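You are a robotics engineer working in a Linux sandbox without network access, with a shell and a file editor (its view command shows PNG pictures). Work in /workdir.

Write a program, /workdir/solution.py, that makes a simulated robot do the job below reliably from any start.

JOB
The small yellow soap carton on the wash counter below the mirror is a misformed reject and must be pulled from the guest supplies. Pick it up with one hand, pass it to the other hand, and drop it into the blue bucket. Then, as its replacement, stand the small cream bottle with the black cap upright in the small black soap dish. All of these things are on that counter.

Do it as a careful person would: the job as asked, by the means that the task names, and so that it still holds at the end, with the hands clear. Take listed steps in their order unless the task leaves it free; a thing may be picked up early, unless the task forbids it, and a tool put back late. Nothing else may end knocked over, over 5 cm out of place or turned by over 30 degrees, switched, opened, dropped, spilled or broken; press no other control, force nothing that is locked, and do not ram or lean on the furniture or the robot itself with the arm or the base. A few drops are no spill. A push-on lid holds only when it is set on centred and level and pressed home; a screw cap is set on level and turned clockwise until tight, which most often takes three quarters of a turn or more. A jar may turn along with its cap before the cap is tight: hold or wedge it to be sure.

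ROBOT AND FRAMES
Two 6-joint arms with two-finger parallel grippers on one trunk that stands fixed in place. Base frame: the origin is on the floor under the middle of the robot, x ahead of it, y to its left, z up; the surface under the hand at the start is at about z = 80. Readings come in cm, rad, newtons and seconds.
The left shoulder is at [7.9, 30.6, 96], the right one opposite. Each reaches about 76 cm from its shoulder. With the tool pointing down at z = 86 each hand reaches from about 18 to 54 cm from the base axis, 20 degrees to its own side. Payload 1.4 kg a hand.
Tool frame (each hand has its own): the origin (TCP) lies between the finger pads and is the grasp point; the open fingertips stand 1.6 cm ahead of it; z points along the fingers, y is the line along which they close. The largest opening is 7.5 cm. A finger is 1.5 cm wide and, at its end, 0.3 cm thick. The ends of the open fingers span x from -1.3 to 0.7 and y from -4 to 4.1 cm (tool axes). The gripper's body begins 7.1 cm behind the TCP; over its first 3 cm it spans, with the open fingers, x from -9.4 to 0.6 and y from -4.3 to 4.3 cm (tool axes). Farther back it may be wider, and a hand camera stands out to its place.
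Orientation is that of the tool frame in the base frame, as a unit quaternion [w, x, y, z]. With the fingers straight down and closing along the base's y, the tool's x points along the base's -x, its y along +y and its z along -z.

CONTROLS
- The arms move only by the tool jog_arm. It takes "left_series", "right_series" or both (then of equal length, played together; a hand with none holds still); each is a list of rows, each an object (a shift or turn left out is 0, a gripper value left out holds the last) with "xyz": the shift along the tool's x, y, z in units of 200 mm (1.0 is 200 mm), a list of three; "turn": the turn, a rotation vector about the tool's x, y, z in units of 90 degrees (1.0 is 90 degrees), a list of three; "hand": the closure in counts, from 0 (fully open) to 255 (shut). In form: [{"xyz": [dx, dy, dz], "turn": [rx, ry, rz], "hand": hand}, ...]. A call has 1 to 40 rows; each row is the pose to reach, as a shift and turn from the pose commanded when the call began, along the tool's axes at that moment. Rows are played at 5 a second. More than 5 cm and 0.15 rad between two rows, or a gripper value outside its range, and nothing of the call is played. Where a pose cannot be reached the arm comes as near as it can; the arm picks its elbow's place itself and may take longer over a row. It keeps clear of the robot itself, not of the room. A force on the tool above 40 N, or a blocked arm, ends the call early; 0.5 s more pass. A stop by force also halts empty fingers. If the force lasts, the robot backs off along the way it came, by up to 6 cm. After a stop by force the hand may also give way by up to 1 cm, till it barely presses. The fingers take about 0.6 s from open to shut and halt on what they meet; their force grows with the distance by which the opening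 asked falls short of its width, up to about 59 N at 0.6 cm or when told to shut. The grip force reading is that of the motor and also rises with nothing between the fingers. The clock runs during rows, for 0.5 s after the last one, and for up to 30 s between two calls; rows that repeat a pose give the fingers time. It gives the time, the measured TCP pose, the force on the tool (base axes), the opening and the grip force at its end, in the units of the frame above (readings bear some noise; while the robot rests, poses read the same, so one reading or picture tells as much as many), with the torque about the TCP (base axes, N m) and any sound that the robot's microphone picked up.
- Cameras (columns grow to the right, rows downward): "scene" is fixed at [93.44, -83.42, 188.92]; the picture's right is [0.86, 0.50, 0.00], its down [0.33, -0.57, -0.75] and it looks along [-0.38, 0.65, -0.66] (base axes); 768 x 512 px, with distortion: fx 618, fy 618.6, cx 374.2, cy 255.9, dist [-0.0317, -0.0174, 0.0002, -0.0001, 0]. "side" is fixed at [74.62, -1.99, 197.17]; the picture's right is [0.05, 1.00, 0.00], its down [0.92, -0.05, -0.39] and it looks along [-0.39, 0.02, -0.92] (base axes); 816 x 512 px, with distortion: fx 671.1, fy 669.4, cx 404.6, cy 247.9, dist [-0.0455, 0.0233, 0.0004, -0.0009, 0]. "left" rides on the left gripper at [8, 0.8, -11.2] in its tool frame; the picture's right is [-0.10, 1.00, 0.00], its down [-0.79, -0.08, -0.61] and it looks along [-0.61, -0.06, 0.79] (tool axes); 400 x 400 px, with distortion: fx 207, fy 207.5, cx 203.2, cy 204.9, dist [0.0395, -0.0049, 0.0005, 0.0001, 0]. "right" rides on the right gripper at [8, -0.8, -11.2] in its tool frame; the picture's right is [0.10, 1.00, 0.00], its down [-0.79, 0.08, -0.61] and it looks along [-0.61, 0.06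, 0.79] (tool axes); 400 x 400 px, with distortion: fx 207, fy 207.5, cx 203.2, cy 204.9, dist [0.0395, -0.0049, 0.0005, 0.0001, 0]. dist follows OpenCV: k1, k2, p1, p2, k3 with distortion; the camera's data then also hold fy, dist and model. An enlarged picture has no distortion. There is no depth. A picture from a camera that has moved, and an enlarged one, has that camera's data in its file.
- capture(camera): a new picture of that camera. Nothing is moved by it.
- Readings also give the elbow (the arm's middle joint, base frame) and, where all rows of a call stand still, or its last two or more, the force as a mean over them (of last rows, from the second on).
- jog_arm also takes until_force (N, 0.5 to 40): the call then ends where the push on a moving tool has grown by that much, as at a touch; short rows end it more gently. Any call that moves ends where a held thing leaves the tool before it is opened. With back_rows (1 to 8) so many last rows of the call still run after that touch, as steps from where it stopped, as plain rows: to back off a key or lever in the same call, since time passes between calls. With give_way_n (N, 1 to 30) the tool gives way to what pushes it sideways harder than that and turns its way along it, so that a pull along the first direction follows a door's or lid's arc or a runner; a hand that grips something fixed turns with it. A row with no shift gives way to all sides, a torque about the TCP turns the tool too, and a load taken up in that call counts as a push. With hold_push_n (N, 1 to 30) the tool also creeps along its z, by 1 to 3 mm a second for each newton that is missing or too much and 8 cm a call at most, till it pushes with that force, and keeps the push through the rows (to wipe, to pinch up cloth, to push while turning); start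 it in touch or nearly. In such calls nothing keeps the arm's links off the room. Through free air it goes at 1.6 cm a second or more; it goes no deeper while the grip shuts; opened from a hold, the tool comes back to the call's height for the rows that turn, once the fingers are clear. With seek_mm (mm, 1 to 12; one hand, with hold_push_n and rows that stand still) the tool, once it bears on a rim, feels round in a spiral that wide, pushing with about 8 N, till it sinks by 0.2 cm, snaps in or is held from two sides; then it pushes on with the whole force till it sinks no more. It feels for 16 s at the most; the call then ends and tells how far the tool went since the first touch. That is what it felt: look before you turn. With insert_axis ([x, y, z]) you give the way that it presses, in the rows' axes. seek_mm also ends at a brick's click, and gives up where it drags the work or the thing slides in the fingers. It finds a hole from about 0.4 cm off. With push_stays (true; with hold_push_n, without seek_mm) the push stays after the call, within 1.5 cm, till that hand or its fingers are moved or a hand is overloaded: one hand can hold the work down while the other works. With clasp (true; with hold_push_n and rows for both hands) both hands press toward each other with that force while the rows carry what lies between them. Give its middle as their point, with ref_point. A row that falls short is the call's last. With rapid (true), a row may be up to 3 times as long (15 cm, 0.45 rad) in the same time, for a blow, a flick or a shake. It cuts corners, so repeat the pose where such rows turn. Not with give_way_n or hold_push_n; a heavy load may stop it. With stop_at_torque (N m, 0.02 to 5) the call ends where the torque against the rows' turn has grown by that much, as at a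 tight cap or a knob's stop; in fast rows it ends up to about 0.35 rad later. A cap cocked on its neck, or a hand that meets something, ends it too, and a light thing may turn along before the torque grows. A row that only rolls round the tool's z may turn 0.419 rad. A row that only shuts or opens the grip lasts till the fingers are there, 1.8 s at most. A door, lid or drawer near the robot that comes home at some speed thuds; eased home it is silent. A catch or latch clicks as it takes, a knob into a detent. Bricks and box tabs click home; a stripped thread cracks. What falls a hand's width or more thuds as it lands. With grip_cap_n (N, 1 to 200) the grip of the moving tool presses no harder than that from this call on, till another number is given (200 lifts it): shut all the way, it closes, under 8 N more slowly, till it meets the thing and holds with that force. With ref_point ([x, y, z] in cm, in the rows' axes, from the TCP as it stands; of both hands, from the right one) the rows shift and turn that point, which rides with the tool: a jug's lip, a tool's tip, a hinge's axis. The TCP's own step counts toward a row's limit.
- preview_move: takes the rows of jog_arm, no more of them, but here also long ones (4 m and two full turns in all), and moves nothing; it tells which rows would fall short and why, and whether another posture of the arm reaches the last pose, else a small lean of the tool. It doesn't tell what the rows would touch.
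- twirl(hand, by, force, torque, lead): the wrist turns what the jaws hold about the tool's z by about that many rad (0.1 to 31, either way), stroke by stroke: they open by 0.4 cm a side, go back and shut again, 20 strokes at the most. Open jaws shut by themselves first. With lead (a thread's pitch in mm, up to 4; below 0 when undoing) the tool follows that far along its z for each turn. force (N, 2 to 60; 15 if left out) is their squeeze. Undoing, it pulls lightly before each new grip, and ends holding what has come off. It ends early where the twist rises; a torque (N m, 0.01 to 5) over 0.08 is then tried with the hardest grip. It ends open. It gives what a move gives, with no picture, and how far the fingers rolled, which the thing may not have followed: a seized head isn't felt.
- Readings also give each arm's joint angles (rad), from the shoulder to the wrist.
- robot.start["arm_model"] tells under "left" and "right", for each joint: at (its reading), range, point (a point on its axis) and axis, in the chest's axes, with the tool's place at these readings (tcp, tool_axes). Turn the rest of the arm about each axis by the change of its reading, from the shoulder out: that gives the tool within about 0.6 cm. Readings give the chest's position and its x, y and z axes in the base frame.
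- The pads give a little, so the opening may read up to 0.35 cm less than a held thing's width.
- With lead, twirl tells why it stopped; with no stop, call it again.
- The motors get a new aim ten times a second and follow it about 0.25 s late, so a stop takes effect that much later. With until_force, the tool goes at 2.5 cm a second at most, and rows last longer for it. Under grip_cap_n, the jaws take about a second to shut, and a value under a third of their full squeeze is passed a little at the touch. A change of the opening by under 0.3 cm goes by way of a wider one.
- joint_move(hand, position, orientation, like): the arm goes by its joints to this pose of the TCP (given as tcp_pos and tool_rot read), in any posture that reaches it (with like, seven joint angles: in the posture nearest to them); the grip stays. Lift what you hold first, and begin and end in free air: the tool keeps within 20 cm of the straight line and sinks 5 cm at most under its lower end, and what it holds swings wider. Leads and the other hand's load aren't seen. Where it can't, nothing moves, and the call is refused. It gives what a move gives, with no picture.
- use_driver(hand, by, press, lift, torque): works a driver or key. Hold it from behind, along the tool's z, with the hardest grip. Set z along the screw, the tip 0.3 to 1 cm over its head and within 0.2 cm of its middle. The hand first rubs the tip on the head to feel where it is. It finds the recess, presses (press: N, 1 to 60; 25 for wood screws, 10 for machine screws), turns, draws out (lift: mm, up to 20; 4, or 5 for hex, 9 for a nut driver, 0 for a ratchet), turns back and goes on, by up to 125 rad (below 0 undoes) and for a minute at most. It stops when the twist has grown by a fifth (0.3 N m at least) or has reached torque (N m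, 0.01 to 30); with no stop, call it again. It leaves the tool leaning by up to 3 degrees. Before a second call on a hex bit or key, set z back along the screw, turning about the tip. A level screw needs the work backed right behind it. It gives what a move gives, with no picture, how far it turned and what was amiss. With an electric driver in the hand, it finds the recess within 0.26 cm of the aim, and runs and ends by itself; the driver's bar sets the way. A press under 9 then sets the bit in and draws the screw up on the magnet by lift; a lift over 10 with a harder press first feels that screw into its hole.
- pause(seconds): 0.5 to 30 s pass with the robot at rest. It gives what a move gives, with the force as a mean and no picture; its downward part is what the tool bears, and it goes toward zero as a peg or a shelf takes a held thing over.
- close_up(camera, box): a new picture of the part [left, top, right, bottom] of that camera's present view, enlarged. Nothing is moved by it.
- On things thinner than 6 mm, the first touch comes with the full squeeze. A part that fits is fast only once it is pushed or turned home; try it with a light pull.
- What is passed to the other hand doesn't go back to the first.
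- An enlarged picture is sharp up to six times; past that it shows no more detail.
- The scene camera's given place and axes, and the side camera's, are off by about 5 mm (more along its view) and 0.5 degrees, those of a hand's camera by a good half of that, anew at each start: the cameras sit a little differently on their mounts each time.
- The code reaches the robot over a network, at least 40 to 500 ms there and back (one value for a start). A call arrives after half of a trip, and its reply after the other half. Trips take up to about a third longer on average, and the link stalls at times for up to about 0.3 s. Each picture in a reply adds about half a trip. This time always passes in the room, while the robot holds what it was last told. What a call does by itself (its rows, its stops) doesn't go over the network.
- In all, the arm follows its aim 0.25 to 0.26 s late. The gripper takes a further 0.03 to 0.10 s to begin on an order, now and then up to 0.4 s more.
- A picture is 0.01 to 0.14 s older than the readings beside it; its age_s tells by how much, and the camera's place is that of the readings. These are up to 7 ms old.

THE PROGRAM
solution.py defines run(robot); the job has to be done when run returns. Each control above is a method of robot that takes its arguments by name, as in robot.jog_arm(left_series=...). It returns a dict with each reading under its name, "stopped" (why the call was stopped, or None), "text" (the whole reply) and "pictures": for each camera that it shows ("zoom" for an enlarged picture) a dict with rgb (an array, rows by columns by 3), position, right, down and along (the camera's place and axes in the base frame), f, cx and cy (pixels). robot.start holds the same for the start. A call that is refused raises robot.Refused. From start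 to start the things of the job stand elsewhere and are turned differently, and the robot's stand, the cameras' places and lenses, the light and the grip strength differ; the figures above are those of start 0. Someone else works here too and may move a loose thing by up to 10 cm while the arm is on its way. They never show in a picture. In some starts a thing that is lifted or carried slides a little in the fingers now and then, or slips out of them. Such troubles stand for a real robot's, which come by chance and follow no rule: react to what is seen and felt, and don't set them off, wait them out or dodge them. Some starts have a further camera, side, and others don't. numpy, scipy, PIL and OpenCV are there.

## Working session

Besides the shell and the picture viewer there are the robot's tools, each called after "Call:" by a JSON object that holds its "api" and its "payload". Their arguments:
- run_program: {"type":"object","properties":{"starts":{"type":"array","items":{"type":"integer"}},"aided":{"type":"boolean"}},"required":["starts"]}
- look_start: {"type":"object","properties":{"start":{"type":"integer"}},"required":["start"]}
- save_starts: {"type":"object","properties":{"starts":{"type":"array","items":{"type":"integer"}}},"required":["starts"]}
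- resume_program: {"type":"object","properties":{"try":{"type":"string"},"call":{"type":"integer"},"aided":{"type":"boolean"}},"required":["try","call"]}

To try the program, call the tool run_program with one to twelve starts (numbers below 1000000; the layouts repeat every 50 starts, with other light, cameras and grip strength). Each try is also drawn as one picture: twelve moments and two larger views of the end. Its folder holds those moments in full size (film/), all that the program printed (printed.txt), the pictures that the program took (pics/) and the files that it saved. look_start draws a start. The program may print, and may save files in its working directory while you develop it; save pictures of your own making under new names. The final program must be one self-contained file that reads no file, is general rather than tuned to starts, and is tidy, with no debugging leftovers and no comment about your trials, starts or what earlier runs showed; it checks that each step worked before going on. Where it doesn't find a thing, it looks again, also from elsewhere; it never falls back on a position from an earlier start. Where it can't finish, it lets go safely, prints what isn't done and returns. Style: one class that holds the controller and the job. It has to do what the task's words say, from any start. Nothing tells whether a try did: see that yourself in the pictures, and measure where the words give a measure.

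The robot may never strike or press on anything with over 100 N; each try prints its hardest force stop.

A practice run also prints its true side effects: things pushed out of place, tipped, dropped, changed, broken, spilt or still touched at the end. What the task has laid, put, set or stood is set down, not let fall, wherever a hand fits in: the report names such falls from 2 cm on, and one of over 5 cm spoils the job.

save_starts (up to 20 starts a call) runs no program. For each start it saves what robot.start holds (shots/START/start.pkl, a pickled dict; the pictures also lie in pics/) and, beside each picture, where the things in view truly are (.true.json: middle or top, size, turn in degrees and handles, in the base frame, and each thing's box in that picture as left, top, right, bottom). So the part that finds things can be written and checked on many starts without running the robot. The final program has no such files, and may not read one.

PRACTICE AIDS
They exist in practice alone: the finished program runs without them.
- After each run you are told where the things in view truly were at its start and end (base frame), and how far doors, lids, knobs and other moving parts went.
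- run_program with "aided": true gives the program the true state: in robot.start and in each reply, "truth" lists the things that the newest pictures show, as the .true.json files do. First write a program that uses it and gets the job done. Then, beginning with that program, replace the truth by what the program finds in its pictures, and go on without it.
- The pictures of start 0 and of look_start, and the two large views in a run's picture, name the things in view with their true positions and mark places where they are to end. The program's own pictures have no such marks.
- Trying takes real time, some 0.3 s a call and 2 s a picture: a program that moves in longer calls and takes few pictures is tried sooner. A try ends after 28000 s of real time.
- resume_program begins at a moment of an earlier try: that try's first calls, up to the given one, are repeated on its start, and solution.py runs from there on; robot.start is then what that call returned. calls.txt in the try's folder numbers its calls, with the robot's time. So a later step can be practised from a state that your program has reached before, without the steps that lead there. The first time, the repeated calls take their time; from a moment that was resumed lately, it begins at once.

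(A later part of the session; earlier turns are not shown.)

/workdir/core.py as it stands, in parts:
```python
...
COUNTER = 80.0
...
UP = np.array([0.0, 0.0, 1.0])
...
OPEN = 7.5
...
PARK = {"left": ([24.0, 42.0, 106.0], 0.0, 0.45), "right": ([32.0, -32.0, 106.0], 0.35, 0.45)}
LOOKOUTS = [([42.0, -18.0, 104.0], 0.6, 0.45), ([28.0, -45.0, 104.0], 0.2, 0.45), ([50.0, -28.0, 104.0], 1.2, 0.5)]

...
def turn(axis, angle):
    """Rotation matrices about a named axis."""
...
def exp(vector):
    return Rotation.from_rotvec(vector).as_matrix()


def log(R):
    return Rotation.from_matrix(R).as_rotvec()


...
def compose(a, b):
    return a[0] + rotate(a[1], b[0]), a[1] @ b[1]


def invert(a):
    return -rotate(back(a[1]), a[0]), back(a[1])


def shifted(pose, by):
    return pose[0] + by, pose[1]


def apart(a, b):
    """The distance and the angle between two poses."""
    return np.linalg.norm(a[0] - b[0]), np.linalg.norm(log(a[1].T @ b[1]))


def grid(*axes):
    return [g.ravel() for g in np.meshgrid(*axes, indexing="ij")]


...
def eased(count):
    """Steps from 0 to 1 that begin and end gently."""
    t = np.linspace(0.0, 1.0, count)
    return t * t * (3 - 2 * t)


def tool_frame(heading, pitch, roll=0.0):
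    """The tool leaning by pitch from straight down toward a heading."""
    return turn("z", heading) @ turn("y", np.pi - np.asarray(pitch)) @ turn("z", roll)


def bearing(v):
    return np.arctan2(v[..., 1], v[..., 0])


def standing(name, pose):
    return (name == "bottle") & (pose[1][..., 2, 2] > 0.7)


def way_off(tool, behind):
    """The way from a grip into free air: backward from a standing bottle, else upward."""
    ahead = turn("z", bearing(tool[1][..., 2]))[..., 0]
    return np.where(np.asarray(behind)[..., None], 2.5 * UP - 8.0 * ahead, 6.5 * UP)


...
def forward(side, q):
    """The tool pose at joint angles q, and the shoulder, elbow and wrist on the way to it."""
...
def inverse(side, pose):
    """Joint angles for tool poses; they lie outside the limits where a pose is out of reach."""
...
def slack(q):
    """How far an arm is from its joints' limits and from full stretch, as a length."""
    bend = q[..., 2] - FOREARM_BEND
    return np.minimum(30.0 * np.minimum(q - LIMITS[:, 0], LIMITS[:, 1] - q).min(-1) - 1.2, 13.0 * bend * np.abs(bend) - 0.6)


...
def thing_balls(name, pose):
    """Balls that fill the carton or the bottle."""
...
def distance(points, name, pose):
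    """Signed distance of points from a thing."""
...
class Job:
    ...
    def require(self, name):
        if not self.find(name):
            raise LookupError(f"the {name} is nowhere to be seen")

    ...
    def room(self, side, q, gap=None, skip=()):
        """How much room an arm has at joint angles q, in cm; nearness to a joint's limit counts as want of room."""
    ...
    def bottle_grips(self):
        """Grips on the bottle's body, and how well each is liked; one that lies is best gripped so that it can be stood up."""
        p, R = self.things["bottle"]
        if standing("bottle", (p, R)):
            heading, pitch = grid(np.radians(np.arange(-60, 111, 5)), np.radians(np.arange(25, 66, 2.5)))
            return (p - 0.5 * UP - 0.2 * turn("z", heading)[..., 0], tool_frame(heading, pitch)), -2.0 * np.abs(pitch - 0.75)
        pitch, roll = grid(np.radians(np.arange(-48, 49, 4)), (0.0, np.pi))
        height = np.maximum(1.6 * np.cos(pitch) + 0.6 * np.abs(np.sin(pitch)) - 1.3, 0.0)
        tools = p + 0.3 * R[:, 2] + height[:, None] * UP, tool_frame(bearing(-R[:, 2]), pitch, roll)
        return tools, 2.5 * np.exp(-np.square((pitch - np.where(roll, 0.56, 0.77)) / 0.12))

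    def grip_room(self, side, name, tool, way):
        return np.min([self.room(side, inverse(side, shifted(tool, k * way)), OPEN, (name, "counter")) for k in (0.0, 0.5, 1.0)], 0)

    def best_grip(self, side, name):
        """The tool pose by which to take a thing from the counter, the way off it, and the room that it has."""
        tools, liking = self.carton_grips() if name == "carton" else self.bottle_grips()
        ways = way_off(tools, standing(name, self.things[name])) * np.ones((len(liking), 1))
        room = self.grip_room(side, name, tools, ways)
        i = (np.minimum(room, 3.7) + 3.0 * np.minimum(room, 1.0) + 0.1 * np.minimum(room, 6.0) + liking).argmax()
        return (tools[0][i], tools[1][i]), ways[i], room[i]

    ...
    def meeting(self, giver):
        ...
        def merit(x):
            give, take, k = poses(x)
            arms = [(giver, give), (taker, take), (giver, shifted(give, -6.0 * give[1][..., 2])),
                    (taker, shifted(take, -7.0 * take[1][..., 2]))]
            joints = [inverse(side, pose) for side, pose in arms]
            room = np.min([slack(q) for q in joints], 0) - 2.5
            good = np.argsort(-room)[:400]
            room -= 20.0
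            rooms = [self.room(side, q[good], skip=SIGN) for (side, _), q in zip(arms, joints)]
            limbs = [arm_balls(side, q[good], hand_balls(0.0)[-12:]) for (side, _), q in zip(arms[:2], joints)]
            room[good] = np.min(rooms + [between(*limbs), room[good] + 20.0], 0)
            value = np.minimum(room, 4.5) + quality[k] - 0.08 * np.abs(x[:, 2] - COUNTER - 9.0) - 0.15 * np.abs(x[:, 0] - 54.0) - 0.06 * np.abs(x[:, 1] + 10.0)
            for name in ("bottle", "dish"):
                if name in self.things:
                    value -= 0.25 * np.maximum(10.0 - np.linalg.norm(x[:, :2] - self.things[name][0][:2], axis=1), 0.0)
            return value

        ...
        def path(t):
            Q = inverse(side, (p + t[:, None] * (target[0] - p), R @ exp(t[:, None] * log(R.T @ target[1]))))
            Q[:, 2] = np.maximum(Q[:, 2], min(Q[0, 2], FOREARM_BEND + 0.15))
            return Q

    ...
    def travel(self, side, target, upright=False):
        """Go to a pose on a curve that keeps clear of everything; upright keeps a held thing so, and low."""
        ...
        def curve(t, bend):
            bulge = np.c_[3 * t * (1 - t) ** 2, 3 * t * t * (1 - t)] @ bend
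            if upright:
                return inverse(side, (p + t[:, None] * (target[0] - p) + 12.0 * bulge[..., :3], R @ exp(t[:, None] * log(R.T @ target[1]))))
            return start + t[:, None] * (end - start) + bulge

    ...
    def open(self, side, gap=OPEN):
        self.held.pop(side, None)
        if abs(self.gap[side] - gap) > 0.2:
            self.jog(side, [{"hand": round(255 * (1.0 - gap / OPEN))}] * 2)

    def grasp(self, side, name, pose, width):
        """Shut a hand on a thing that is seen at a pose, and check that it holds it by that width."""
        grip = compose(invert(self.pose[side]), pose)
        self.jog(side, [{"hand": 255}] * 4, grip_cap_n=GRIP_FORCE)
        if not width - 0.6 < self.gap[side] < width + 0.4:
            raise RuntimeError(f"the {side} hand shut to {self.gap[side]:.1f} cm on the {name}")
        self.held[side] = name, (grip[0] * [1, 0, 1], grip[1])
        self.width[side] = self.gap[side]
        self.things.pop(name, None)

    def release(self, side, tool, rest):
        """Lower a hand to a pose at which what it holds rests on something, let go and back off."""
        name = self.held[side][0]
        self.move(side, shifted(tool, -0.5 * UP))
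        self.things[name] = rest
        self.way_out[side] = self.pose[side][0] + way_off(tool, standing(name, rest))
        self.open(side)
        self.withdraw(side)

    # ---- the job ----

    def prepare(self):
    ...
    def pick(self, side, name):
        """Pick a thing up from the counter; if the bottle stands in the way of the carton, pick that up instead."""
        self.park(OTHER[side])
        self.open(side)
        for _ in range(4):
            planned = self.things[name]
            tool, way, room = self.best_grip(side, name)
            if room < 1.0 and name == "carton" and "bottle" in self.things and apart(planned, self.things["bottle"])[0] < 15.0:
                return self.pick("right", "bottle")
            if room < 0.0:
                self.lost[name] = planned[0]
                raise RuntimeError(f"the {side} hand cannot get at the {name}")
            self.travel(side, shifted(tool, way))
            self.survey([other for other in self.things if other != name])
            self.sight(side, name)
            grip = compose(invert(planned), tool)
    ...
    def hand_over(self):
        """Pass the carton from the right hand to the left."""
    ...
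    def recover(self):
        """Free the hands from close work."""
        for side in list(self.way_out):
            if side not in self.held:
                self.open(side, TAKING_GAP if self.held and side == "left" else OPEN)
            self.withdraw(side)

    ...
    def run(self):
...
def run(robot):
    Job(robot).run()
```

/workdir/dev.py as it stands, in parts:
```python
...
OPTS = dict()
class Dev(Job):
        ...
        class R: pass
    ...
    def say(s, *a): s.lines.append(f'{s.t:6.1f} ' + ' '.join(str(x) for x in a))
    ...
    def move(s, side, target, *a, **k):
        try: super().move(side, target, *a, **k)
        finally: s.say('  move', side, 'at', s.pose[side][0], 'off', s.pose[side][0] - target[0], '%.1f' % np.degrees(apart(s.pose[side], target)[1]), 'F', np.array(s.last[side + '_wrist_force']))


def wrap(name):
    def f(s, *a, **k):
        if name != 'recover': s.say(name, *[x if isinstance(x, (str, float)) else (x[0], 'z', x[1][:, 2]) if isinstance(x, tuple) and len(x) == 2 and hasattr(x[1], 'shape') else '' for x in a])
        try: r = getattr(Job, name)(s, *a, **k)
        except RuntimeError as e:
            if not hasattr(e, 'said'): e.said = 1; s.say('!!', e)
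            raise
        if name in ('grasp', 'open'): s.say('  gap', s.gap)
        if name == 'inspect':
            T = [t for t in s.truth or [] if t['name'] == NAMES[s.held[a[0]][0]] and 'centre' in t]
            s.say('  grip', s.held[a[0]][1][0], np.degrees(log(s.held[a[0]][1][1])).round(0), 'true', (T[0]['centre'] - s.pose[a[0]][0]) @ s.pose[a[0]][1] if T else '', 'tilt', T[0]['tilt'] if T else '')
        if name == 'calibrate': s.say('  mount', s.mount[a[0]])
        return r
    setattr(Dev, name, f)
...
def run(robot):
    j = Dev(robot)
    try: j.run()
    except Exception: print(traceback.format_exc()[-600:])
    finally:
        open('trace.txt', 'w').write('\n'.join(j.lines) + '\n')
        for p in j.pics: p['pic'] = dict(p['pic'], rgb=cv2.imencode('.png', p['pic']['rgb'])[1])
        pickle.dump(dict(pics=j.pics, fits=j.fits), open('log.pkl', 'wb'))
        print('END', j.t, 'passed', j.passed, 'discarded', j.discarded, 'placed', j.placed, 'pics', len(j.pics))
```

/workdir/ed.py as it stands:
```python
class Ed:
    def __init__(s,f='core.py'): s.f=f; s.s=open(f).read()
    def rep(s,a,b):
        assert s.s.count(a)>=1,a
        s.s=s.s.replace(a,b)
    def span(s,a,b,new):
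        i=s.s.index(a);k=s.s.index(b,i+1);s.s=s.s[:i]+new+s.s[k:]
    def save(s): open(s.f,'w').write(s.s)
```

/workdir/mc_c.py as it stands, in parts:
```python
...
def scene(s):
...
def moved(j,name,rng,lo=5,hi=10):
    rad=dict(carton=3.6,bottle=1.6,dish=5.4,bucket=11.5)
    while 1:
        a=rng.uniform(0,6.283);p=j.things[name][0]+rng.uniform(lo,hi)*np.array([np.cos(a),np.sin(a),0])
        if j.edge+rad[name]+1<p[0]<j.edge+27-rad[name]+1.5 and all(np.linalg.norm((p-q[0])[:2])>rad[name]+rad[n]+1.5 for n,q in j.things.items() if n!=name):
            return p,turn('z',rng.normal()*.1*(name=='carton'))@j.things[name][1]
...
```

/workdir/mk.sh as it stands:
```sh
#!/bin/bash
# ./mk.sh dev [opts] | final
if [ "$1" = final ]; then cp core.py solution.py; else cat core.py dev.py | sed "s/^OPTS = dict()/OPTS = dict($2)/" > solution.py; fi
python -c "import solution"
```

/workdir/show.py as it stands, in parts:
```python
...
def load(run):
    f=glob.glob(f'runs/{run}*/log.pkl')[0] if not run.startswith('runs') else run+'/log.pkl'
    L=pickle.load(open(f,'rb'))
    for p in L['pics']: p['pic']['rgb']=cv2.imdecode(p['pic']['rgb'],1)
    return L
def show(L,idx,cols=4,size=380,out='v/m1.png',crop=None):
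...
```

```bash
cd /workdir; cat > mock.py <<'E'
from mc_c import *
import io,contextlib
from multiprocessing import Pool
class Mock(Job):
    def follow(s,side,path,pace):
        Q=path(eased(30));(P,R),_=forward(side,Q);s.worst=min(s.worst,float(slack(Q).min()))
        if side in s.held and s.held[side][0]=='bottle': s.high=max(s.high,float(compose((P,R),s.held[side][1])[0][:,2].max()))
        s.pose[side]=P[-1],R[-1]
    def jog(s,side,rows,**k):
        h=rows[-1].get('hand')
        if h is not None: s.gap[side]=OPEN*(1-h/255);s.heard='thud'
    def grasp(s,side,name,pose,width):
        g=compose(invert(s.pose[side]),pose);s.held[side]=name,(g[0]*[1,0,1],g[1]);s.gap[side]=s.width[side]=width;s.things.pop(name,None);s.log.append(side[0].upper()+name[0])
    def survey(s,names=('bucket','dish','bottle','carton'),hands=()):
        for n in names:
            if n in s.things: s.lost.pop(n,None)
        return set(s.things)
    def sight(s,side,name): return s.things[name]
    def inspect(s,side): pass
    def picture(s,c): return None
    def view(s,*a): return None
    def fit(s,v,n,pose,*a): return 1,pose,pose
    def set_down(s,side):
        n=s.held[side][0];super().set_down(side);s.log.append('up' if standing(n,s.things[n]) else 'lay')
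    def drop(s):
        s.meet=compose(s.pose['left'],s.held['left'][1])[0];super().drop()
def make(s):
    j=scene(s);j.__class__=Mock;j.log=[];j.worst=9;j.high=0;j.ready=True;j.meet=np.zeros(3);return j
def one(a):
    mode,s,k=a;rng=np.random.default_rng([s,k]);j=make(s);t=time.time()
    if mode=='moved': n=('carton','carton','bottle','dish')[k%4];j.things[n]=moved(j,n,rng)
    if mode=='lying':
        del j.things['carton'];j.passed=j.discarded=True;u=rng.uniform(0,.8)
        j.things['bottle']=(1-u)*j.things['bottle'][0]+u*j.things['dish'][0],np.eye(3);j.edge+=3
        p=moved(j,'bottle',rng,4,9)[0];j.things['bottle']=np.r_[p[:2],81.55],turn('z',rng.uniform(0,6.3))@turn('y',np.pi/2)
        if distance(thing_balls('bottle',j.things['bottle'])[:,:3],'dish',j.things['dish']).min()<1.7: return None
    if mode=='left':
        j.pick('right','carton');j.hand_over();j.recover();c=compose(j.pose['left'],j.held['left'][1])[0];j.held={};j.log=[]
        j.things['carton']=np.r_[c[:2],80.85],turn('z',rng.uniform(0,6.3));j.things['carton']=moved(j,'carton',rng,0,7)
    info={n:(p[0][:2].round().tolist(),round(np.degrees(bearing(p[1][:,2 if n=='bottle' else 0])))) for n,p in j.things.items()}
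    out=io.StringIO()
    with contextlib.redirect_stdout(out): j.run()
    return dict(s=s,k=k,ok=j.placed,log=j.log,said=sorted(set(out.getvalue().splitlines())),info=info,worst=j.worst,high=j.high,meet=j.meet,t=time.time()-t)
if __name__=='__main__':
    mode=sys.argv[1];n=int(sys.argv[2])
    with Pool(2) as pool: R=[r for r in pool.map(one,[(mode,s,k) for s in range(20) for k in range(n)],1) if r]
    from collections import Counter
    print(mode,'ok',sum(r['ok'] for r in R),'of',len(R),'time %.1f'%np.mean([r['t'] for r in R]),'worst slack %.1f'%min(r['worst'] for r in R),'high',np.percentile([r['high'] for r in R],[50,90,100]))
    print(Counter(' '.join(r['log']) for r in R if r['ok']).most_common(8));print(Counter(x for r in R for x in r['said'] if 'Not done' not in x))
    for r in [r for r in R if not r['ok']][:12]: print(r['s'],r['k'],r['info'],' '.join(r['log'][:8]),[x[9:] for x in r['said'] if 'Not done' not in x])
    if mode=='plain': print(np.array([r['meet'] for r in R]).round().tolist())
E
export OMP_NUM_THREADS=1 OPENBLAS_NUM_THREADS=1; time python mock.py plain 1; time timeout 400 python mock.py lying 4
```

```text
plain ok 20 of 20 time 14.1 worst slack 1.1 high [93.54 94.49 95.1 ]
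[('Rc Lc Rb', 20)]
Counter()
[[55.0, -23.0, 97.0], [54.0, -22.0, 90.0], [52.0, -10.0, 89.0], [54.0, -12.0, 90.0], [54.0, -18.0, 89.0], [53.0, -11.0, 94.0], [54.0, -21.0, 91.0], [54.0, -15.0, 89.0], [54.0, -11.0, 90.0], [55.0, -15.0, 90.0], [54.0, -16.0, 89.0], [49.0, -13.0, 89.0], [54.0, 1.0, 115.0], [50.0, -21.0, 99.0], [50.0, -19.0, 91.0], [54.0, -18.0, 89.0], [54.0, -10.0, 91.0], [52.0, -10.0, 92.0], [51.0, -11.0, 89.0], [54.0, -10.0, 89.0]]
lying ok 53 of 76 time 6.4 worst slack 1.2 high [ 93.58  96.31 101.35]
[('Rb up Rb', 24), ('Rb lay Rb up Rb', 15), ('Rb lay Rb', 8), ('Rb lay Rb lay Rb up Rb', 3), ('Rb lay Rb lay Rb lay Rb lay Rb up Rb', 2), ('Rb lay Rb lay Rb', 1)]
Counter({'Setback: the right hand cannot get at the bottle': 23})
1 0 {'bottle': ([62.0, -21.0], 113), 'dish': ([47.0, -33.0], 0), 'bucket': ([52.0, 17.0], 0)}  ['the right hand cannot get at the bottle']
1 3 {'bottle': ([69.0, -5.0], -58), 'dish': ([47.0, -33.0], 0), 'bucket': ([52.0, 17.0], 0)}  ['the right hand cannot get at the bottle']
2 2 {'bottle': ([56.0, -24.0], -147), 'dish': ([61.0, -30.0], 0), 'bucket': ([57.0, 22.0], 0)}  ['the right hand cannot get at the bottle']
3 0 {'bottle': ([64.0, 5.0], 34), 'dish': ([57.0, -34.0], 0), 'bucket': ([61.0, 20.0], 0)}  ['the right hand cannot get at the bottle']
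3 3 {'bottle': ([60.0, 5.0], -59), 'dish': ([57.0, -34.0], 0), 'bucket': ([61.0, 20.0], 0)}  ['the right hand cannot get at the bottle']
4 0 {'bottle': ([49.0, -29.0], -141), 'dish': ([57.0, -34.0], 0), 'bucket': ([58.0, 16.0], 0)}  ['the right hand cannot get at the bottle']
4 1 {'bottle': ([65.0, -26.0], -96), 'dish': ([57.0, -34.0], 0), 'bucket': ([58.0, 16.0], 0)}  ['the right hand cannot get at the bottle']
7 0 {'bottle': ([61.0, -22.0], 108), 'dish': ([48.0, -26.0], 0), 'bucket': ([54.0, 22.0], 0)}  ['the right hand cannot get at the bottle']
8 0 {'bottle': ([66.0, -10.0], -46), 'dish': ([46.0, -23.0], 0), 'bucket': ([61.0, 20.0], 0)}  ['the right hand cannot get at the bottle']
8 1 {'bottle': ([60.0, -11.0], -78), 'dish': ([46.0, -23.0], 0), 'bucket': ([61.0, 20.0], 0)}  ['the right hand cannot get at the bottle']
8 3 {'bottle': ([48.0, -13.0], 171), 'dish': ([46.0, -23.0], 0), 'bucket': ([61.0, 20.0], 0)}  ['the right hand cannot get at the bottle']
9 3 {'bottle': ([74.0, -9.0], 173), 'dish': ([57.0, -32.0], 0), 'bucket': ([64.0, 20.0], 0)}  ['the right hand cannot get at the bottle']
real	2m22.573s
user	3m12.236s
sys	1m11.870s

real	4m6.474s
user	5m52.760s
sys	1m43.405s
```

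```bash
cd /workdir; python - <<'E'
from ed import Ed
e=Ed()
e.rep('+ 12.0 * bulge[..., :3], R @','+ bulge[..., :3] * [12, 12, 1], R @')
e.span('        pitch, roll = grid(np.radians(np.arange(-48','    def grip_room(','''        pitch, roll, skew, lean = grid(np.radians(np.arange(-48, 49, 4)), (0.0, np.pi), (-0.3, 0.0, 0.3), (-0.2, 0.0, 0.2))
        Q = turn("z", bearing(-R[:, 2]) + skew) @ turn("x", lean) @ tool_frame(0.0, pitch, roll)
        height = 1.6 * np.cos(pitch) + 0.6 * np.abs(np.sin(pitch)) + 2.2 * np.abs(lean) - 1.3
        liking = 2.5 * np.exp(-np.square((pitch - np.where(roll, 0.56, 0.77)) / 0.12)) - 6.0 * np.abs(skew) - 12.0 * np.abs(lean)
        return (p + 0.3 * R[:, 2] + np.maximum(height, 0.0)[:, None] * UP, Q), liking

''')
e.rep('''    def grip_room(self, side, name, tool, way):
        return np.min([self.room(side, inverse(side, shifted(tool, k * way)), OPEN, (name, "counter")) for k in (0.0, 0.5, 1.0)], 0)
''','''    def opening(self, name):
        """How wide a hand opens for a thing: fully, but for a bottle that lies."""
        return 5.4 if name == "bottle" and name in self.things and not standing(name, self.things[name]) else OPEN

    def grip_room(self, side, name, tool, way):
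        joints = [inverse(side, shifted(tool, k * way)) for k in (0.0, 0.5, 1.0)]
        return np.min([self.room(side, q, self.opening(name), (name, "counter")) for q in joints], 0)
''')
e.rep('''        self.open(side)
        for _ in range(4):
            planned = self.things[name]
''','''        for _ in range(4):
            planned = self.things[name]
            self.open(side, self.opening(name))
''')
e.rep('''        grip = compose(invert(self.pose[side]), pose)
        self.jog(''','''        p, R = compose(invert(self.pose[side]), pose)
        across = R @ (R[1] * (np.abs(R[1]) > 0.7 if name == "carton" else [1, 1, 0]))
        squared = exp(np.cross(across / np.linalg.norm(across), [0.0, 1.0, 0.0])) @ R
        self.jog(''')
e.rep("name, (grip[0] * [1, 0, 1], grip[1])","name, (p * [1, 0, 1], squared)")
e.save()
m=Ed('mock.py')
m.span("    def grasp(","    def survey(","""    def grasp(s,side,name,pose,width):
        s._w=width;super().grasp(side,name,pose,width);s.log.append(side[0].upper()+name[0])
""")
m.rep("s.gap[side]=OPEN*(1-h/255)","s.gap[side]=OPEN*(1-h/255) if h<255 else s._w")
m.rep("    if mode=='left':\n","    if mode=='left':\n        j.stand_bottle=lambda:setattr(j,'placed',True)\n")
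m.save()
E
export OMP_NUM_THREADS=1 OPENBLAS_NUM_THREADS=1 MALLOC_TRIM_THRESHOLD_=1000000000 MALLOC_MMAP_THRESHOLD_=1000000000; time timeout 280 python mock.py lying 4 | cut -c1-200;  time timeout 290 python mock.py left 2| cut -c1-230
```

```text
lying ok 69 of 76 time 6.2 worst slack 0.7 high [ 94.21  97.17 101.35]
[('Rb up Rb', 34), ('Rb lay Rb up Rb', 19), ('Rb lay Rb', 10), ('Rb lay Rb lay Rb up Rb', 3), ('Rb lay Rb lay Rb lay Rb lay Rb up Rb', 2), ('Rb lay Rb lay Rb', 1)]
Counter({'Setback: the right hand cannot get at the bottle': 7})
1 3 {'bottle': ([69.0, -5.0], -58), 'dish': ([47.0, -33.0], 0), 'bucket': ([52.0, 17.0], 0)}  ['the right hand cannot get at the bottle']
3 0 {'bottle': ([64.0, 5.0], 34), 'dish': ([57.0, -34.0], 0), 'bucket': ([61.0, 20.0], 0)}  ['the right hand cannot get at the bottle']
3 3 {'bottle': ([60.0, 5.0], -59), 'dish': ([57.0, -34.0], 0), 'bucket': ([61.0, 20.0], 0)}  ['the right hand cannot get at the bottle']
9 3 {'bottle': ([74.0, -9.0], 173), 'dish': ([57.0, -32.0], 0), 'bucket': ([64.0, 20.0], 0)}  ['the right hand cannot get at the bottle']
15 0 {'bottle': ([70.0, -8.0], 165), 'dish': ([64.0, -20.0], 0), 'bucket': ([58.0, 13.0], 0)}  ['the right hand cannot get at the bottle']
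15 1 {'bottle': ([69.0, -4.0], -29), 'dish': ([64.0, -20.0], 0), 'bucket': ([58.0, 13.0], 0)}  ['the right hand cannot get at the bottle']
19 0 {'bottle': ([62.0, -5.0], 112), 'dish': ([46.0, -21.0], 0), 'bucket': ([60.0, 29.0], 0)}  ['the right hand cannot get at the bottle']
left ok 27 of 40 time 13.3 worst slack 1.1 high [89.15 90.42 92.52]
[('Lc Rb up', 25), ('Rb up Lc Rb up', 2)]
Counter({'Setback: the left hand cannot get at the carton': 12})
0 0 {'bottle': ([53.0, -13.0], 0), 'dish': ([48.0, -29.0], 0), 'bucket': ([50.0, 18.0], 0), 'carton': ([58.0, -25.0], -125)} Rb up ['the left hand cannot get at the carton']
0 1 {'bottle': ([53.0, -13.0], 0), 'dish': ([48.0, -29.0], 0), 'bucket': ([50.0, 18.0], 0), 'carton': ([60.0, -23.0], -28)} Rb up ['the left hand cannot get at the carton']
1 0 {'bottle': ([65.0, -10.0], 0), 'dish': ([47.0, -33.0], 0), 'bucket': ([52.0, 17.0], 0), 'carton': ([55.0, -22.0], 177)}  ['the left hand cannot get at the carton']
1 1 {'bottle': ([65.0, -10.0], 0), 'dish': ([47.0, -33.0], 0), 'bucket': ([52.0, 17.0], 0), 'carton': ([57.0, -17.0], 121)} Rb up ['the left hand cannot get at the carton']
4 1 {'bottle': ([61.0, -10.0], 0), 'dish': ([57.0, -34.0], 0), 'bucket': ([58.0, 16.0], 0), 'carton': ([53.0, -17.0], -3)} Rb up Rb up Rb up Rb up []
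6 0 {'bottle': ([61.0, 2.0], 0), 'dish': ([57.0, -35.0], 0), 'bucket': ([51.0, 22.0], 0), 'carton': ([53.0, -19.0], -167)}  ['the left hand cannot get at the carton']
6 1 {'bottle': ([61.0, 2.0], 0), 'dish': ([57.0, -35.0], 0), 'bucket': ([51.0, 22.0], 0), 'carton': ([53.0, -22.0], -161)}  ['the left hand cannot get at the carton']
7 0 {'bottle': ([61.0, -9.0], 0), 'dish': ([48.0, -26.0], 0), 'bucket': ([54.0, 22.0], 0), 'carton': ([58.0, -18.0], -139)} Rb up ['the left hand cannot get at the carton']
10 1 {'bottle': ([69.0, -8.0], 0), 'dish': ([64.0, -35.0], 0), 'bucket': ([60.0, 13.0], 0), 'carton': ([54.0, -22.0], 56)}  ['the left hand cannot get at the carton']
12 0 {'bottle': ([56.0, -12.0], 0), 'dish': ([45.0, -38.0], 0), 'bucket': ([48.0, 12.0], 0), 'carton': ([60.0, -1.0], 90)} Rb up ['the left hand cannot get at the carton']
12 1 {'bottle': ([56.0, -12.0], 0), 'dish': ([45.0, -38.0], 0), 'bucket': ([48.0, 12.0], 0), 'carton': ([57.0, -3.0], -138)} Rb up ['the left hand cannot get at the carton']
13 0 {'bottle': ([51.0, -10.0], 0), 'dish': ([45.0, -29.0], 0), 'bucket': ([51.0, 17.0], 0), 'carton': ([54.0, -22.0], -48)} Rb up ['the left hand cannot get at the carton']
real	3m56.665s
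user	7m29.476s
sys	0m0.820s

real	4m28.342s
user	8m28.052s
sys	0m1.474s
```

```bash
cd /workdir; cat > map_l.py <<'E'
from mc_c import *
rows=[]
for s in (0,1,6,7,10,12,13,16):
    j=scene(s);del j.things['bottle'];out=[f's{s} b{j.things["bucket"][0][:2].round()}'.ljust(17)]
    for x in (60,56,52,48,44):
        line=f'{x} '
        for y in range(4,-25,-4):
            ok=0
            for a in np.arange(9)*np.pi/9:
                j.things['carton']=np.array([x,y,80.85]),turn('z',a);ok+=j.best_grip('left','carton')[2]>0
            line+=str(ok)
        out.append(line.ljust(17))
    rows.append(out)
for r in zip(*rows): print(' '.join(r))
print('y=4,0,-4,...,-24');print([round(scene(s).edge) for s in range(20)])
E
OMP_NUM_THREADS=1 python map_l.py
```

```text
s0 b[50. 18.]     s1 b[52. 17.]     s6 b[51. 22.]     s7 b[54. 22.]     s10 b[60. 13.]    s12 b[48. 12.]    s13 b[51. 17.]    s16 b[51. 26.]   
60 00011000       60 00333000       60 13555000       60 05665000       60 00043000       60 00000000       60 00011000       60 55875000      
56 00355500       56 00576500       56 07798500       56 07799500       56 00077500       56 00000000       56 00355500       56 79999500      
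52 00678840       52 00788960       52 08999960       52 19999900       52 00399960       52 00004430       52 00678860       52 99999000      
48 01999970       48 02999994       48 49999994       48 59999940       48 46999994       48 00027563       48 01999980       48 99997000      
44 25999997       44 37999999       44 99999999       44 99999992       44 99999999       44 00068998       44 25999996       44 99999500      
y=4,0,-4,...,-24
[35, 40, 40, 40, 40, 40, 40, 35, 40, 45, 45, 40, 35, 35, 40, 40, 35, 40, 45, 40]
```

```bash
cd /workdir; python - <<'E'
from ed import Ed
e=Ed()
e.rep('''            value = np.minimum(room, 4.5) + quality[k] - 0.08 * np.abs(x[:, 2] - COUNTER - 9.0) - 0.15 * np.abs(x[:, 0] - 54.0) - 0.06 * np.abs(x[:, 1] + 10.0)
''','''            value = np.minimum(room, 4.5) + quality[k] - np.abs(x[:, :3] - MEETING) @ [0.2, 0.14, 0.08]
''')
e.rep('''LOOKOUTS =''','''MEETING = np.array([51.0, -11.0, 89.0])   # low over a part of the counter that both hands reach
LOOKOUTS =''')
e.rep('''    def grip_room(self, side, name, tool, way):''','''    def grip_room(self, side, name, tool, way, skip=()):''')
e.rep('''(name, "counter")) for q in joints]''','''(name, "counter", *skip)) for q in joints]''')
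e.rep('def best_grip(self, side, name):','def best_grip(self, side, name, skip=()):')
e.rep('room = self.grip_room(side, name, tools, ways)','room = self.grip_room(side, name, tools, ways, skip)')
e.rep('''if room < 1.0 and name == "carton" and "bottle" in self.things and apart(planned, self.things["bottle"])[0] < 15.0:''','''if room < 1.0 and self.best_grip(side, name, ["bottle"])[2] > max(room + 0.5, 0.0):''')
e.save()
d=Ed('dev.py')
d.rep('''def wrap(name):''','''def topple(s):
    """Practice only: skip the carton, and let go of the bottle while it leans, so that it falls."""
    s.prepare(); s.passed = s.discarded = True; s.survey(); s.require('bottle')
    s.pick('right', 'bottle')
    rng = np.random.default_rng(int(s.things['dish'][0][0] * 100))
    g = s.held['right'][1]
    for k in range(999):
        u = rng.uniform(0.1, 0.6); P = (1 - u) * s.pose['right'][0] + u * s.things['dish'][0]; P[2] = 85.0; P[0] = np.clip(P[0], 52, 57)
        R = exp(0.5 * turn('z', rng.uniform(0, 6.3))[:, 0]) @ turn('z', rng.uniform(0, 6.3))
        tool = compose((P, R), invert(g))
        if s.room('right', inverse('right', tool), OPEN, ('bottle', 'counter')) > 2: break
    s.travel('right', shifted(tool, 3 * UP)); s.move('right', tool)
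    try: s.jog('right', [{'hand': 0}] * 4)
    except RuntimeError: pass
    s.held = {}; s.lost['bottle'] = P; s.things['bottle'] = P, np.eye(3)
    s.way_out['right'] = s.pose['right'][0] + way_off(s.pose['right'], True); s.say('TOPPLED')


def wrap(name):''')
d.rep("    try: j.run()","    try:\n        if OPTS.get('topple'): topple(j)\n        j.run()")
d.save()
E
export OMP_NUM_THREADS=1 OPENBLAS_NUM_THREADS=1 MALLOC_TRIM_THRESHOLD_=1000000000 MALLOC_MMAP_THRESHOLD_=1000000000;python mock.py plain 1; ./mk.sh dev "topple=1"
```

```text
plain ok 20 of 20 time 10.4 worst slack 1.1 high [90.78 91.25 91.44]
[('Rc Lc Rb', 20)]
Counter()
[[51.0, -4.0, 113.0], [50.0, -11.0, 114.0], [51.0, -11.0, 89.0], [51.0, -10.0, 88.0], [51.0, -11.0, 90.0], [51.0, -11.0, 97.0], [50.0, -13.0, 92.0], [51.0, -12.0, 89.0], [50.0, -11.0, 89.0], [51.0, -11.0, 89.0], [51.0, -19.0, 89.0], [51.0, -14.0, 89.0], [47.0, -9.0, 114.0], [50.0, -21.0, 107.0], [49.0, -13.0, 93.0], [51.0, -15.0, 89.0], [51.0, -11.0, 89.0], [51.0, -11.0, 90.0], [50.0, -14.0, 97.0], [51.0, -11.0, 89.0]]
```

Call:
{"api": "run_program", "payload": {"starts": [10,11,13,14], "aided": true}}

```text
start 10: the program ran to its end; ended at 359 s after 135 calls; force stops 0; side effects: none; picture: runs/010_start10/film.png
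truly, at the start (base frame, cm): soap box middle [49.7, -23.2, 80.8], turned -88.0 degrees; bucket middle [60.0, 12.9, 93.2], turned -1.0 degrees; shower gel bottle middle [68.9, -7.6, 84.5], turned 77.0 degrees; soap dish top [64.0, -35.3, 80.5], turned 178.0 degrees; soap dish middle [64.0, -35.3, 80.8], turned 178.0 degrees; towel ring middle [41.0, -50.0, 67.0], turned to 0.0 degrees (shut 0.0, open 100.0); bottle cap middle [68.9, -7.6, 88.6], turned 77.0 degrees; bucket handle middle [59.8, -0.4, 103.8], turned to 93.0 degrees (shut 93.0, open -93.0); squeegee middle [80.3, 46.8, 81.2], turned 90.0 degrees; top drawer middle [68.2, 40.2, 58.0], slid to 0.0 (shut 0.0, open 38.0)
truly, at the end (base frame, cm): soap box middle [49.7, -23.2, 80.8], turned -88.0 degrees; bucket middle [60.0, 12.9, 93.2], turned -1.0 degrees; shower gel bottle middle [64.4, -34.9, 85.0], turned 88.0 degrees; soap dish top [64.0, -35.3, 80.5], turned 178.0 degrees; bottle cap middle [64.4, -34.9, 89.1], turned 88.0 degrees; soap dish middle [64.0, -35.3, 80.8], turned 178.0 degrees; bucket handle middle [59.8, -0.4, 103.8], turned to 93.0 degrees (shut 93.0, open -93.0); towel ring middle [41.0, -50.0, 67.0], turned to 0.0 degrees (shut 0.0, open 100.0)
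truly, parts that move: towel ring turns from 0 (shut) to 100 (open) degrees: 0 at the start, 0 to 0 on the way, 0 at the end; bucket handle turns from 93 (shut) to -93 (open) degrees: 93 at the start, 93 to 93 on the way, 93 at the end; top drawer slides from 0 (shut) to 380 (open) mm: 0 at the start, 0 to 0 on the way, 0 at the end; basin stopper slides from 0 (shut) to 13 (open) mm: 13 at the start, 13 to 13 on the way, 13 at the end; right cupboard door turns from 0 (shut) to 100 (open) degrees: 0 at the start, 0 to 0 on the way, 0 at the end
Setback: the bottle does not stand in the dish
Setback: the right hand cannot get at the bottle
END 358.8 passed True discarded True placed True pics 72

start 11: the program ran to its end; ended at 68 s after 42 calls; force stops 0; side effects: none; picture: runs/010_start11/film.png
truly, at the start (base frame, cm): soap box middle [50.3, -12.9, 80.8], turned 159.0 degrees; bucket middle [55.4, 13.2, 93.2], turned 107.0 degrees; shower gel bottle middle [63.8, -7.7, 84.5], turned 177.0 degrees; soap dish top [62.4, -18.2, 80.5], turned -156.0 degrees; soap dish middle [62.4, -18.2, 80.8], turned -156.0 degrees; towel ring middle [36.0, -50.0, 67.0], turned to 0.0 degrees (shut 0.0, open 100.0); bottle cap middle [63.8, -7.7, 88.6], turned 177.0 degrees; bucket handle middle [68.1, 17.1, 103.8], turned to 93.0 degrees (shut 93.0, open -93.0)
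truly, at the end (base frame, cm): soap box middle [50.3, -12.9, 80.8], turned 159.0 degrees; bucket middle [55.4, 13.2, 93.2], turned 107.0 degrees; shower gel bottle middle [63.8, -7.5, 84.5], turned 169.0 degrees; soap dish top [62.4, -18.2, 80.5], turned -156.0 degrees; bottle cap middle [63.8, -7.5, 88.6], turned 169.0 degrees; soap dish middle [62.4, -18.2, 80.8], turned -156.0 degrees; bucket handle middle [68.1, 17.1, 103.8], turned to 93.0 degrees (shut 93.0, open -93.0); cleaning cloth middle [83.6, -44.5, 81.8], its own corners [[82.1, -36.4, 80.7], [83.5, -48.7, 81.4], [83.6, -43.8, 83.1], [83.0, -39.6, 80.9]], 35% lying open; round tray middle [84.2, -44.5, 81.5], turned -90.0 degrees
truly, parts that move: towel ring turns from 0 (shut) to 100 (open) degrees: 0 at the start, 0 to 0 on the way, 0 at the end; bucket handle turns from 93 (shut) to -93 (open) degrees: 93 at the start, 93 to 93 on the way, 93 at the end; basin stopper slides from 0 (shut) to 13 (open) mm: 13 at the start, 13 to 13 on the way, 13 at the end
Traceback (most recent call last):
  File "solution.py", line 1187, in run
    if OPTS.get('topple'): topple(j)
                           ~~~~~~^^^
  File "solution.py", line 1152, in topple
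    s.pick('right', 'bottle')
    ~~~~~~^^^^^^^^^^^^^^^^^^^
  File "solution.py", line 1170, in f
    try: r = getattr(Job, name)(s, *a, **k)
             ~~~~~~~~~~~~~~~~~~^^^^^^^^^^^^
  File "solution.py", line 917, in pick
    raise RuntimeError("the bottle slid down in the fingers")
RuntimeError: the bottle slid down in the fingers

END 68.0 passed True discarded True placed False pics 23

start 13: the program ran to its end; ended at 729 s after 293 calls; force stops 0; side effects: gel tipped; picture: runs/010_start13/film.png
truly, at the start (base frame, cm): soap box middle [43.2, -6.0, 80.8], turned -168.0 degrees; bucket middle [51.0, 17.2, 93.2], turned -166.0 degrees; shower gel bottle middle [51.2, -10.5, 84.5], turned -83.0 degrees; soap dish top [45.4, -29.4, 80.5], turned 45.0 degrees; soap dish middle [45.4, -29.4, 80.8], turned 45.0 degrees; bucket handle middle [47.9, 30.1, 103.8], turned to 93.0 degrees (shut 93.0, open -93.0); bottle cap middle [51.2, -10.5, 88.6], turned -83.0 degrees; towel ring middle [31.0, -45.0, 67.0], turned to 0.0 degrees (shut 0.0, open 100.0); squeegee middle [70.3, 51.8, 81.2], turned 90.0 degrees; top drawer middle [58.2, 45.2, 58.0], slid to 0.0 (shut 0.0, open 38.0); cleaning cloth middle [78.6, -39.5, 81.8], its own corners [[77.1, -31.4, 80.7], [78.5, -43.7, 81.4], [78.6, -38.8, 83.1], [78.0, -34.6, 80.9]], 35% lying open; round tray middle [79.2, -39.5, 81.5], turned -90.0 degrees; sponge middle [79.0, 44.0, 81.6]
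truly, at the end (base frame, cm): soap box middle [43.2, -6.0, 80.8], turned -168.0 degrees; bucket middle [51.0, 17.2, 93.2], turned -166.0 degrees; shower gel bottle middle [54.9, -15.7, 81.6], turned -72.0 degrees; soap dish top [45.4, -29.4, 80.5], turned 45.0 degrees; bucket handle middle [47.9, 30.1, 103.8], turned to 93.0 degrees (shut 93.0, open -93.0); soap dish middle [45.4, -29.4, 80.8], turned 45.0 degrees; bottle cap middle [51.0, -16.9, 81.5], turned -72.0 degrees; towel ring middle [31.0, -45.0, 67.0], turned to 0.0 degrees (shut 0.0, open 100.0)
truly, parts that move: bucket handle turns from 93 (shut) to -93 (open) degrees: 93 at the start, 93 to 93 on the way, 93 at the end; towel ring turns from 0 (shut) to 100 (open) degrees: 0 at the start, 0 to 0 on the way, 0 at the end; top drawer slides from 0 (shut) to 380 (open) mm: 0 at the start, 0 to 0 on the way, 0 at the end
Setback: the thing has moved
Setback: the thing has moved
Setback: the thing has moved
Setback: the thing has moved
Setback: the thing has moved
Setback: the thing has moved
Setback: the thing has moved
Setback: the thing has moved
Setback: the thing has moved
Setback: the thing has moved
Setback: the thing has moved
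Setback: the thing has moved
Not done: stand the bottle in the soap dish
END 728.9 passed True discarded True placed False pics 162

start 14: the program ran to its end; ended at 957 s after 334 calls; force stops 0; side effects: gel tipped; picture: runs/010_start14/film.png
truly, at the start (base frame, cm): soap box middle [44.9, -14.8, 80.8], turned -96.0 degrees; bucket middle [55.6, 16.5, 93.2], turned 86.0 degrees; shower gel bottle middle [58.8, -13.2, 84.5], turned -15.0 degrees; soap dish top [54.2, -29.1, 80.5], turned 87.0 degrees; soap dish middle [54.2, -29.1, 80.8], turned 87.0 degrees; bottle cap middle [58.8, -13.2, 88.6], turned -15.0 degrees; towel ring middle [36.0, -45.0, 67.0], turned to 0.0 degrees (shut 0.0, open 100.0); bucket handle middle [68.8, 15.6, 103.8], turned to 93.0 degrees (shut 93.0, open -93.0)
truly, at the end (base frame, cm): soap box middle [44.5, -14.8, 80.8], turned -91.0 degrees; bucket middle [55.6, 16.5, 93.2], turned 86.0 degrees; shower gel bottle middle [56.1, -23.5, 82.8], turned 41.0 degrees; soap dish top [54.2, -29.1, 80.5], turned 87.0 degrees; soap dish middle [54.2, -29.1, 80.8], turned 87.0 degrees; bottle cap middle [56.3, -19.7, 81.4], turned 41.0 degrees; towel ring middle [36.0, -45.0, 67.0], turned to 0.0 degrees (shut 0.0, open 100.0)
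truly, parts that move: towel ring turns from 0 (shut) to 100 (open) degrees: 0 at the start, 0 to 0 on the way, 0 at the end; bucket handle turns from 93 (shut) to -93 (open) degrees: 93 at the start, 93 to 93 on the way, 93 at the end; right cupboard door turns from 0 (shut) to 100 (open) degrees: 0 at the start, 0 to 0 on the way, 0 at the end; amenity box lid turns from 0 (shut) to 100 (open) degrees: -0 at the start, -0 to -0 on the way, -0 at the end
Setback: the thing has moved
Setback: the thing has moved
Setback: the thing has moved
Setback: the thing has moved
Setback: the thing has moved
Setback: the bottle does not stand in the dish
Setback: the right hand cannot get at the bottle
Setback: the right hand does not see the bottle where it was
Setback: the right arm has no smooth way
Setback: the right hand cannot get at the bottle
Setback: the right hand cannot get at the bottle
Setback: the right hand cannot get at the bottle
Not done: stand the bottle in the soap dish
END 957.0 passed True discarded True placed False pics 186
```

```bash
cd /workdir; grep -n TOPPLED runs/010*/trace.txt; grep -A32 TOPPLED runs/010_start13/trace.txt | sed -E "s/array\(//g; s/\), 'z',/ z/; s/ +/ /g; s/\[ /[/g" | cut -c1-130; python - <<'E'
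from show import *
L=load('010_start13');i0=[i for i,p in enumerate(L['pics']) if p['t']>62][0]
show(L,[i for i in range(i0,len(L['pics'])) if L['pics'][i]['cam']=='right' or i<i0+3][:10],5,300)
E
```

```text
runs/010_start10/trace.txt:57:  55.1 TOPPLED
runs/010_start13/trace.txt:58:  59.0 TOPPLED
runs/010_start14/trace.txt:58:  47.9 TOPPLED
 59.0 TOPPLED
 59.0 open right 7.5
 59.0 gap {'left': 7.5, 'right': 7.5}
 62.8 move right at [48.67 -27.43 87.19] off [-0.3 0.07 -0.13] 0.7 F [3.6 -0.6 -1. ]
 62.8 find bottle
 62.8 travel left ([24., 42., 106.] z [0.43, 0. , -0.9 ]))
 62.8 travel right ([32., -32., 106.] z [0.41, 0.15, -0.9 ]))
 69.3 detect #17 scene bottle 0.49 [50.96 -25.49 81.55] err [-1.54 -0.29 -0.45] swing [0. 0. 0.]
 69.3 detect #18 side bottle 0.42 [52.58 -25.96 81.55] err [0.08 -0.76 -0.45] swing [0. 0. 0.]
 69.3 detect #19 right bottle 0.42 [53.49 -24.67 81.42] err [0.99 0.53 -0.58] swing [-1.6 0.8 -0. ]
 69.3 pick right bottle
 69.3 travel left ([24., 42., 106.] z [0.43, 0. , -0.9 ]))
 69.3 open right 5.4
 89.8 gap {'left': 7.5, 'right': 5.4}
 89.8 travel right ([52.1 , -25.55, 88.36] z [0.52, 0.38, -0.77]))
 94.8 detect #20 scene bucket 0.60 [50.47 17.34 93.3 ] err [-0.53 0.14 0.1 ] swing [0. 0. 0.]
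 94.8 detect #21 side bucket 0.75 [50.83 17.11 93.3 ] err [-0.17 -0.09 0.1 ] swing [0. 0. 0.]
 94.8 detect #20 scene dish 0.11 [53.96 -28.62 80.8 ] err [8.56 0.78 0. ] swing [0. 0. 0.]
 94.8 detect #21 side dish 0.82 [45.47 -29.75 80.8 ] err [0.07 -0.35 0. ] swing [0. 0. 0.]
 94.8 detect #22 right bottle 0.48 [52.07 -24.99 81.32] err [-0.43 0.21 -0.68] swing [-0.5 -0.6 0. ]
 94.8 close_in right 
 94.8 detect #23 right bottle 0.46 [52.09 -25.01 81.31] err [-0.41 0.19 -0.69] swing [-0.3 -0.4 -0. ]
 104.1 move right at [51.94 -25.29 84.52] off [0.05 -0.08 -0.02] 0.5 F [0.6 0. 2.1]
 104.1 detect #24 right bottle 0.52 [63.03 -35.28 82.57] err [10.53 -10.08 0.57] swing [-1.1 -0.5 0. ]
 104.1 !! the thing has moved
 104.1 open right 7.5
 108.8 gap {'left': 7.5, 'right': 7.5}
 111.2 move right at [51.78 -25.24 87.96] off [-0.11 -0.03 -0.15] 0.8 F [1. -1. -2.4]
 111.2 find bottle
 111.2 detect #25 scene bucket 0.60 [50.52 17.32 93.3 ] err [-0.48 0.12 0.1 ] swing [0. 0. 0.]
 111.2 detect #26 side bucket 0.75 [50.88 17.12 93.3 ] err [-0.12 -0.08 0.1 ] swing [0. 0. 0.]
 111.2 detect #25 scene dish 0.09 [46.19 -29.79 80.8 ] err [0.79 -0.39 0. ] swing [0. 0. 0.]
 111.2 detect #26 side dish 0.71 [45.44 -29.72 80.8 ] err [0.04 -0.32 0. ] swing [0. 0. 0.]
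```

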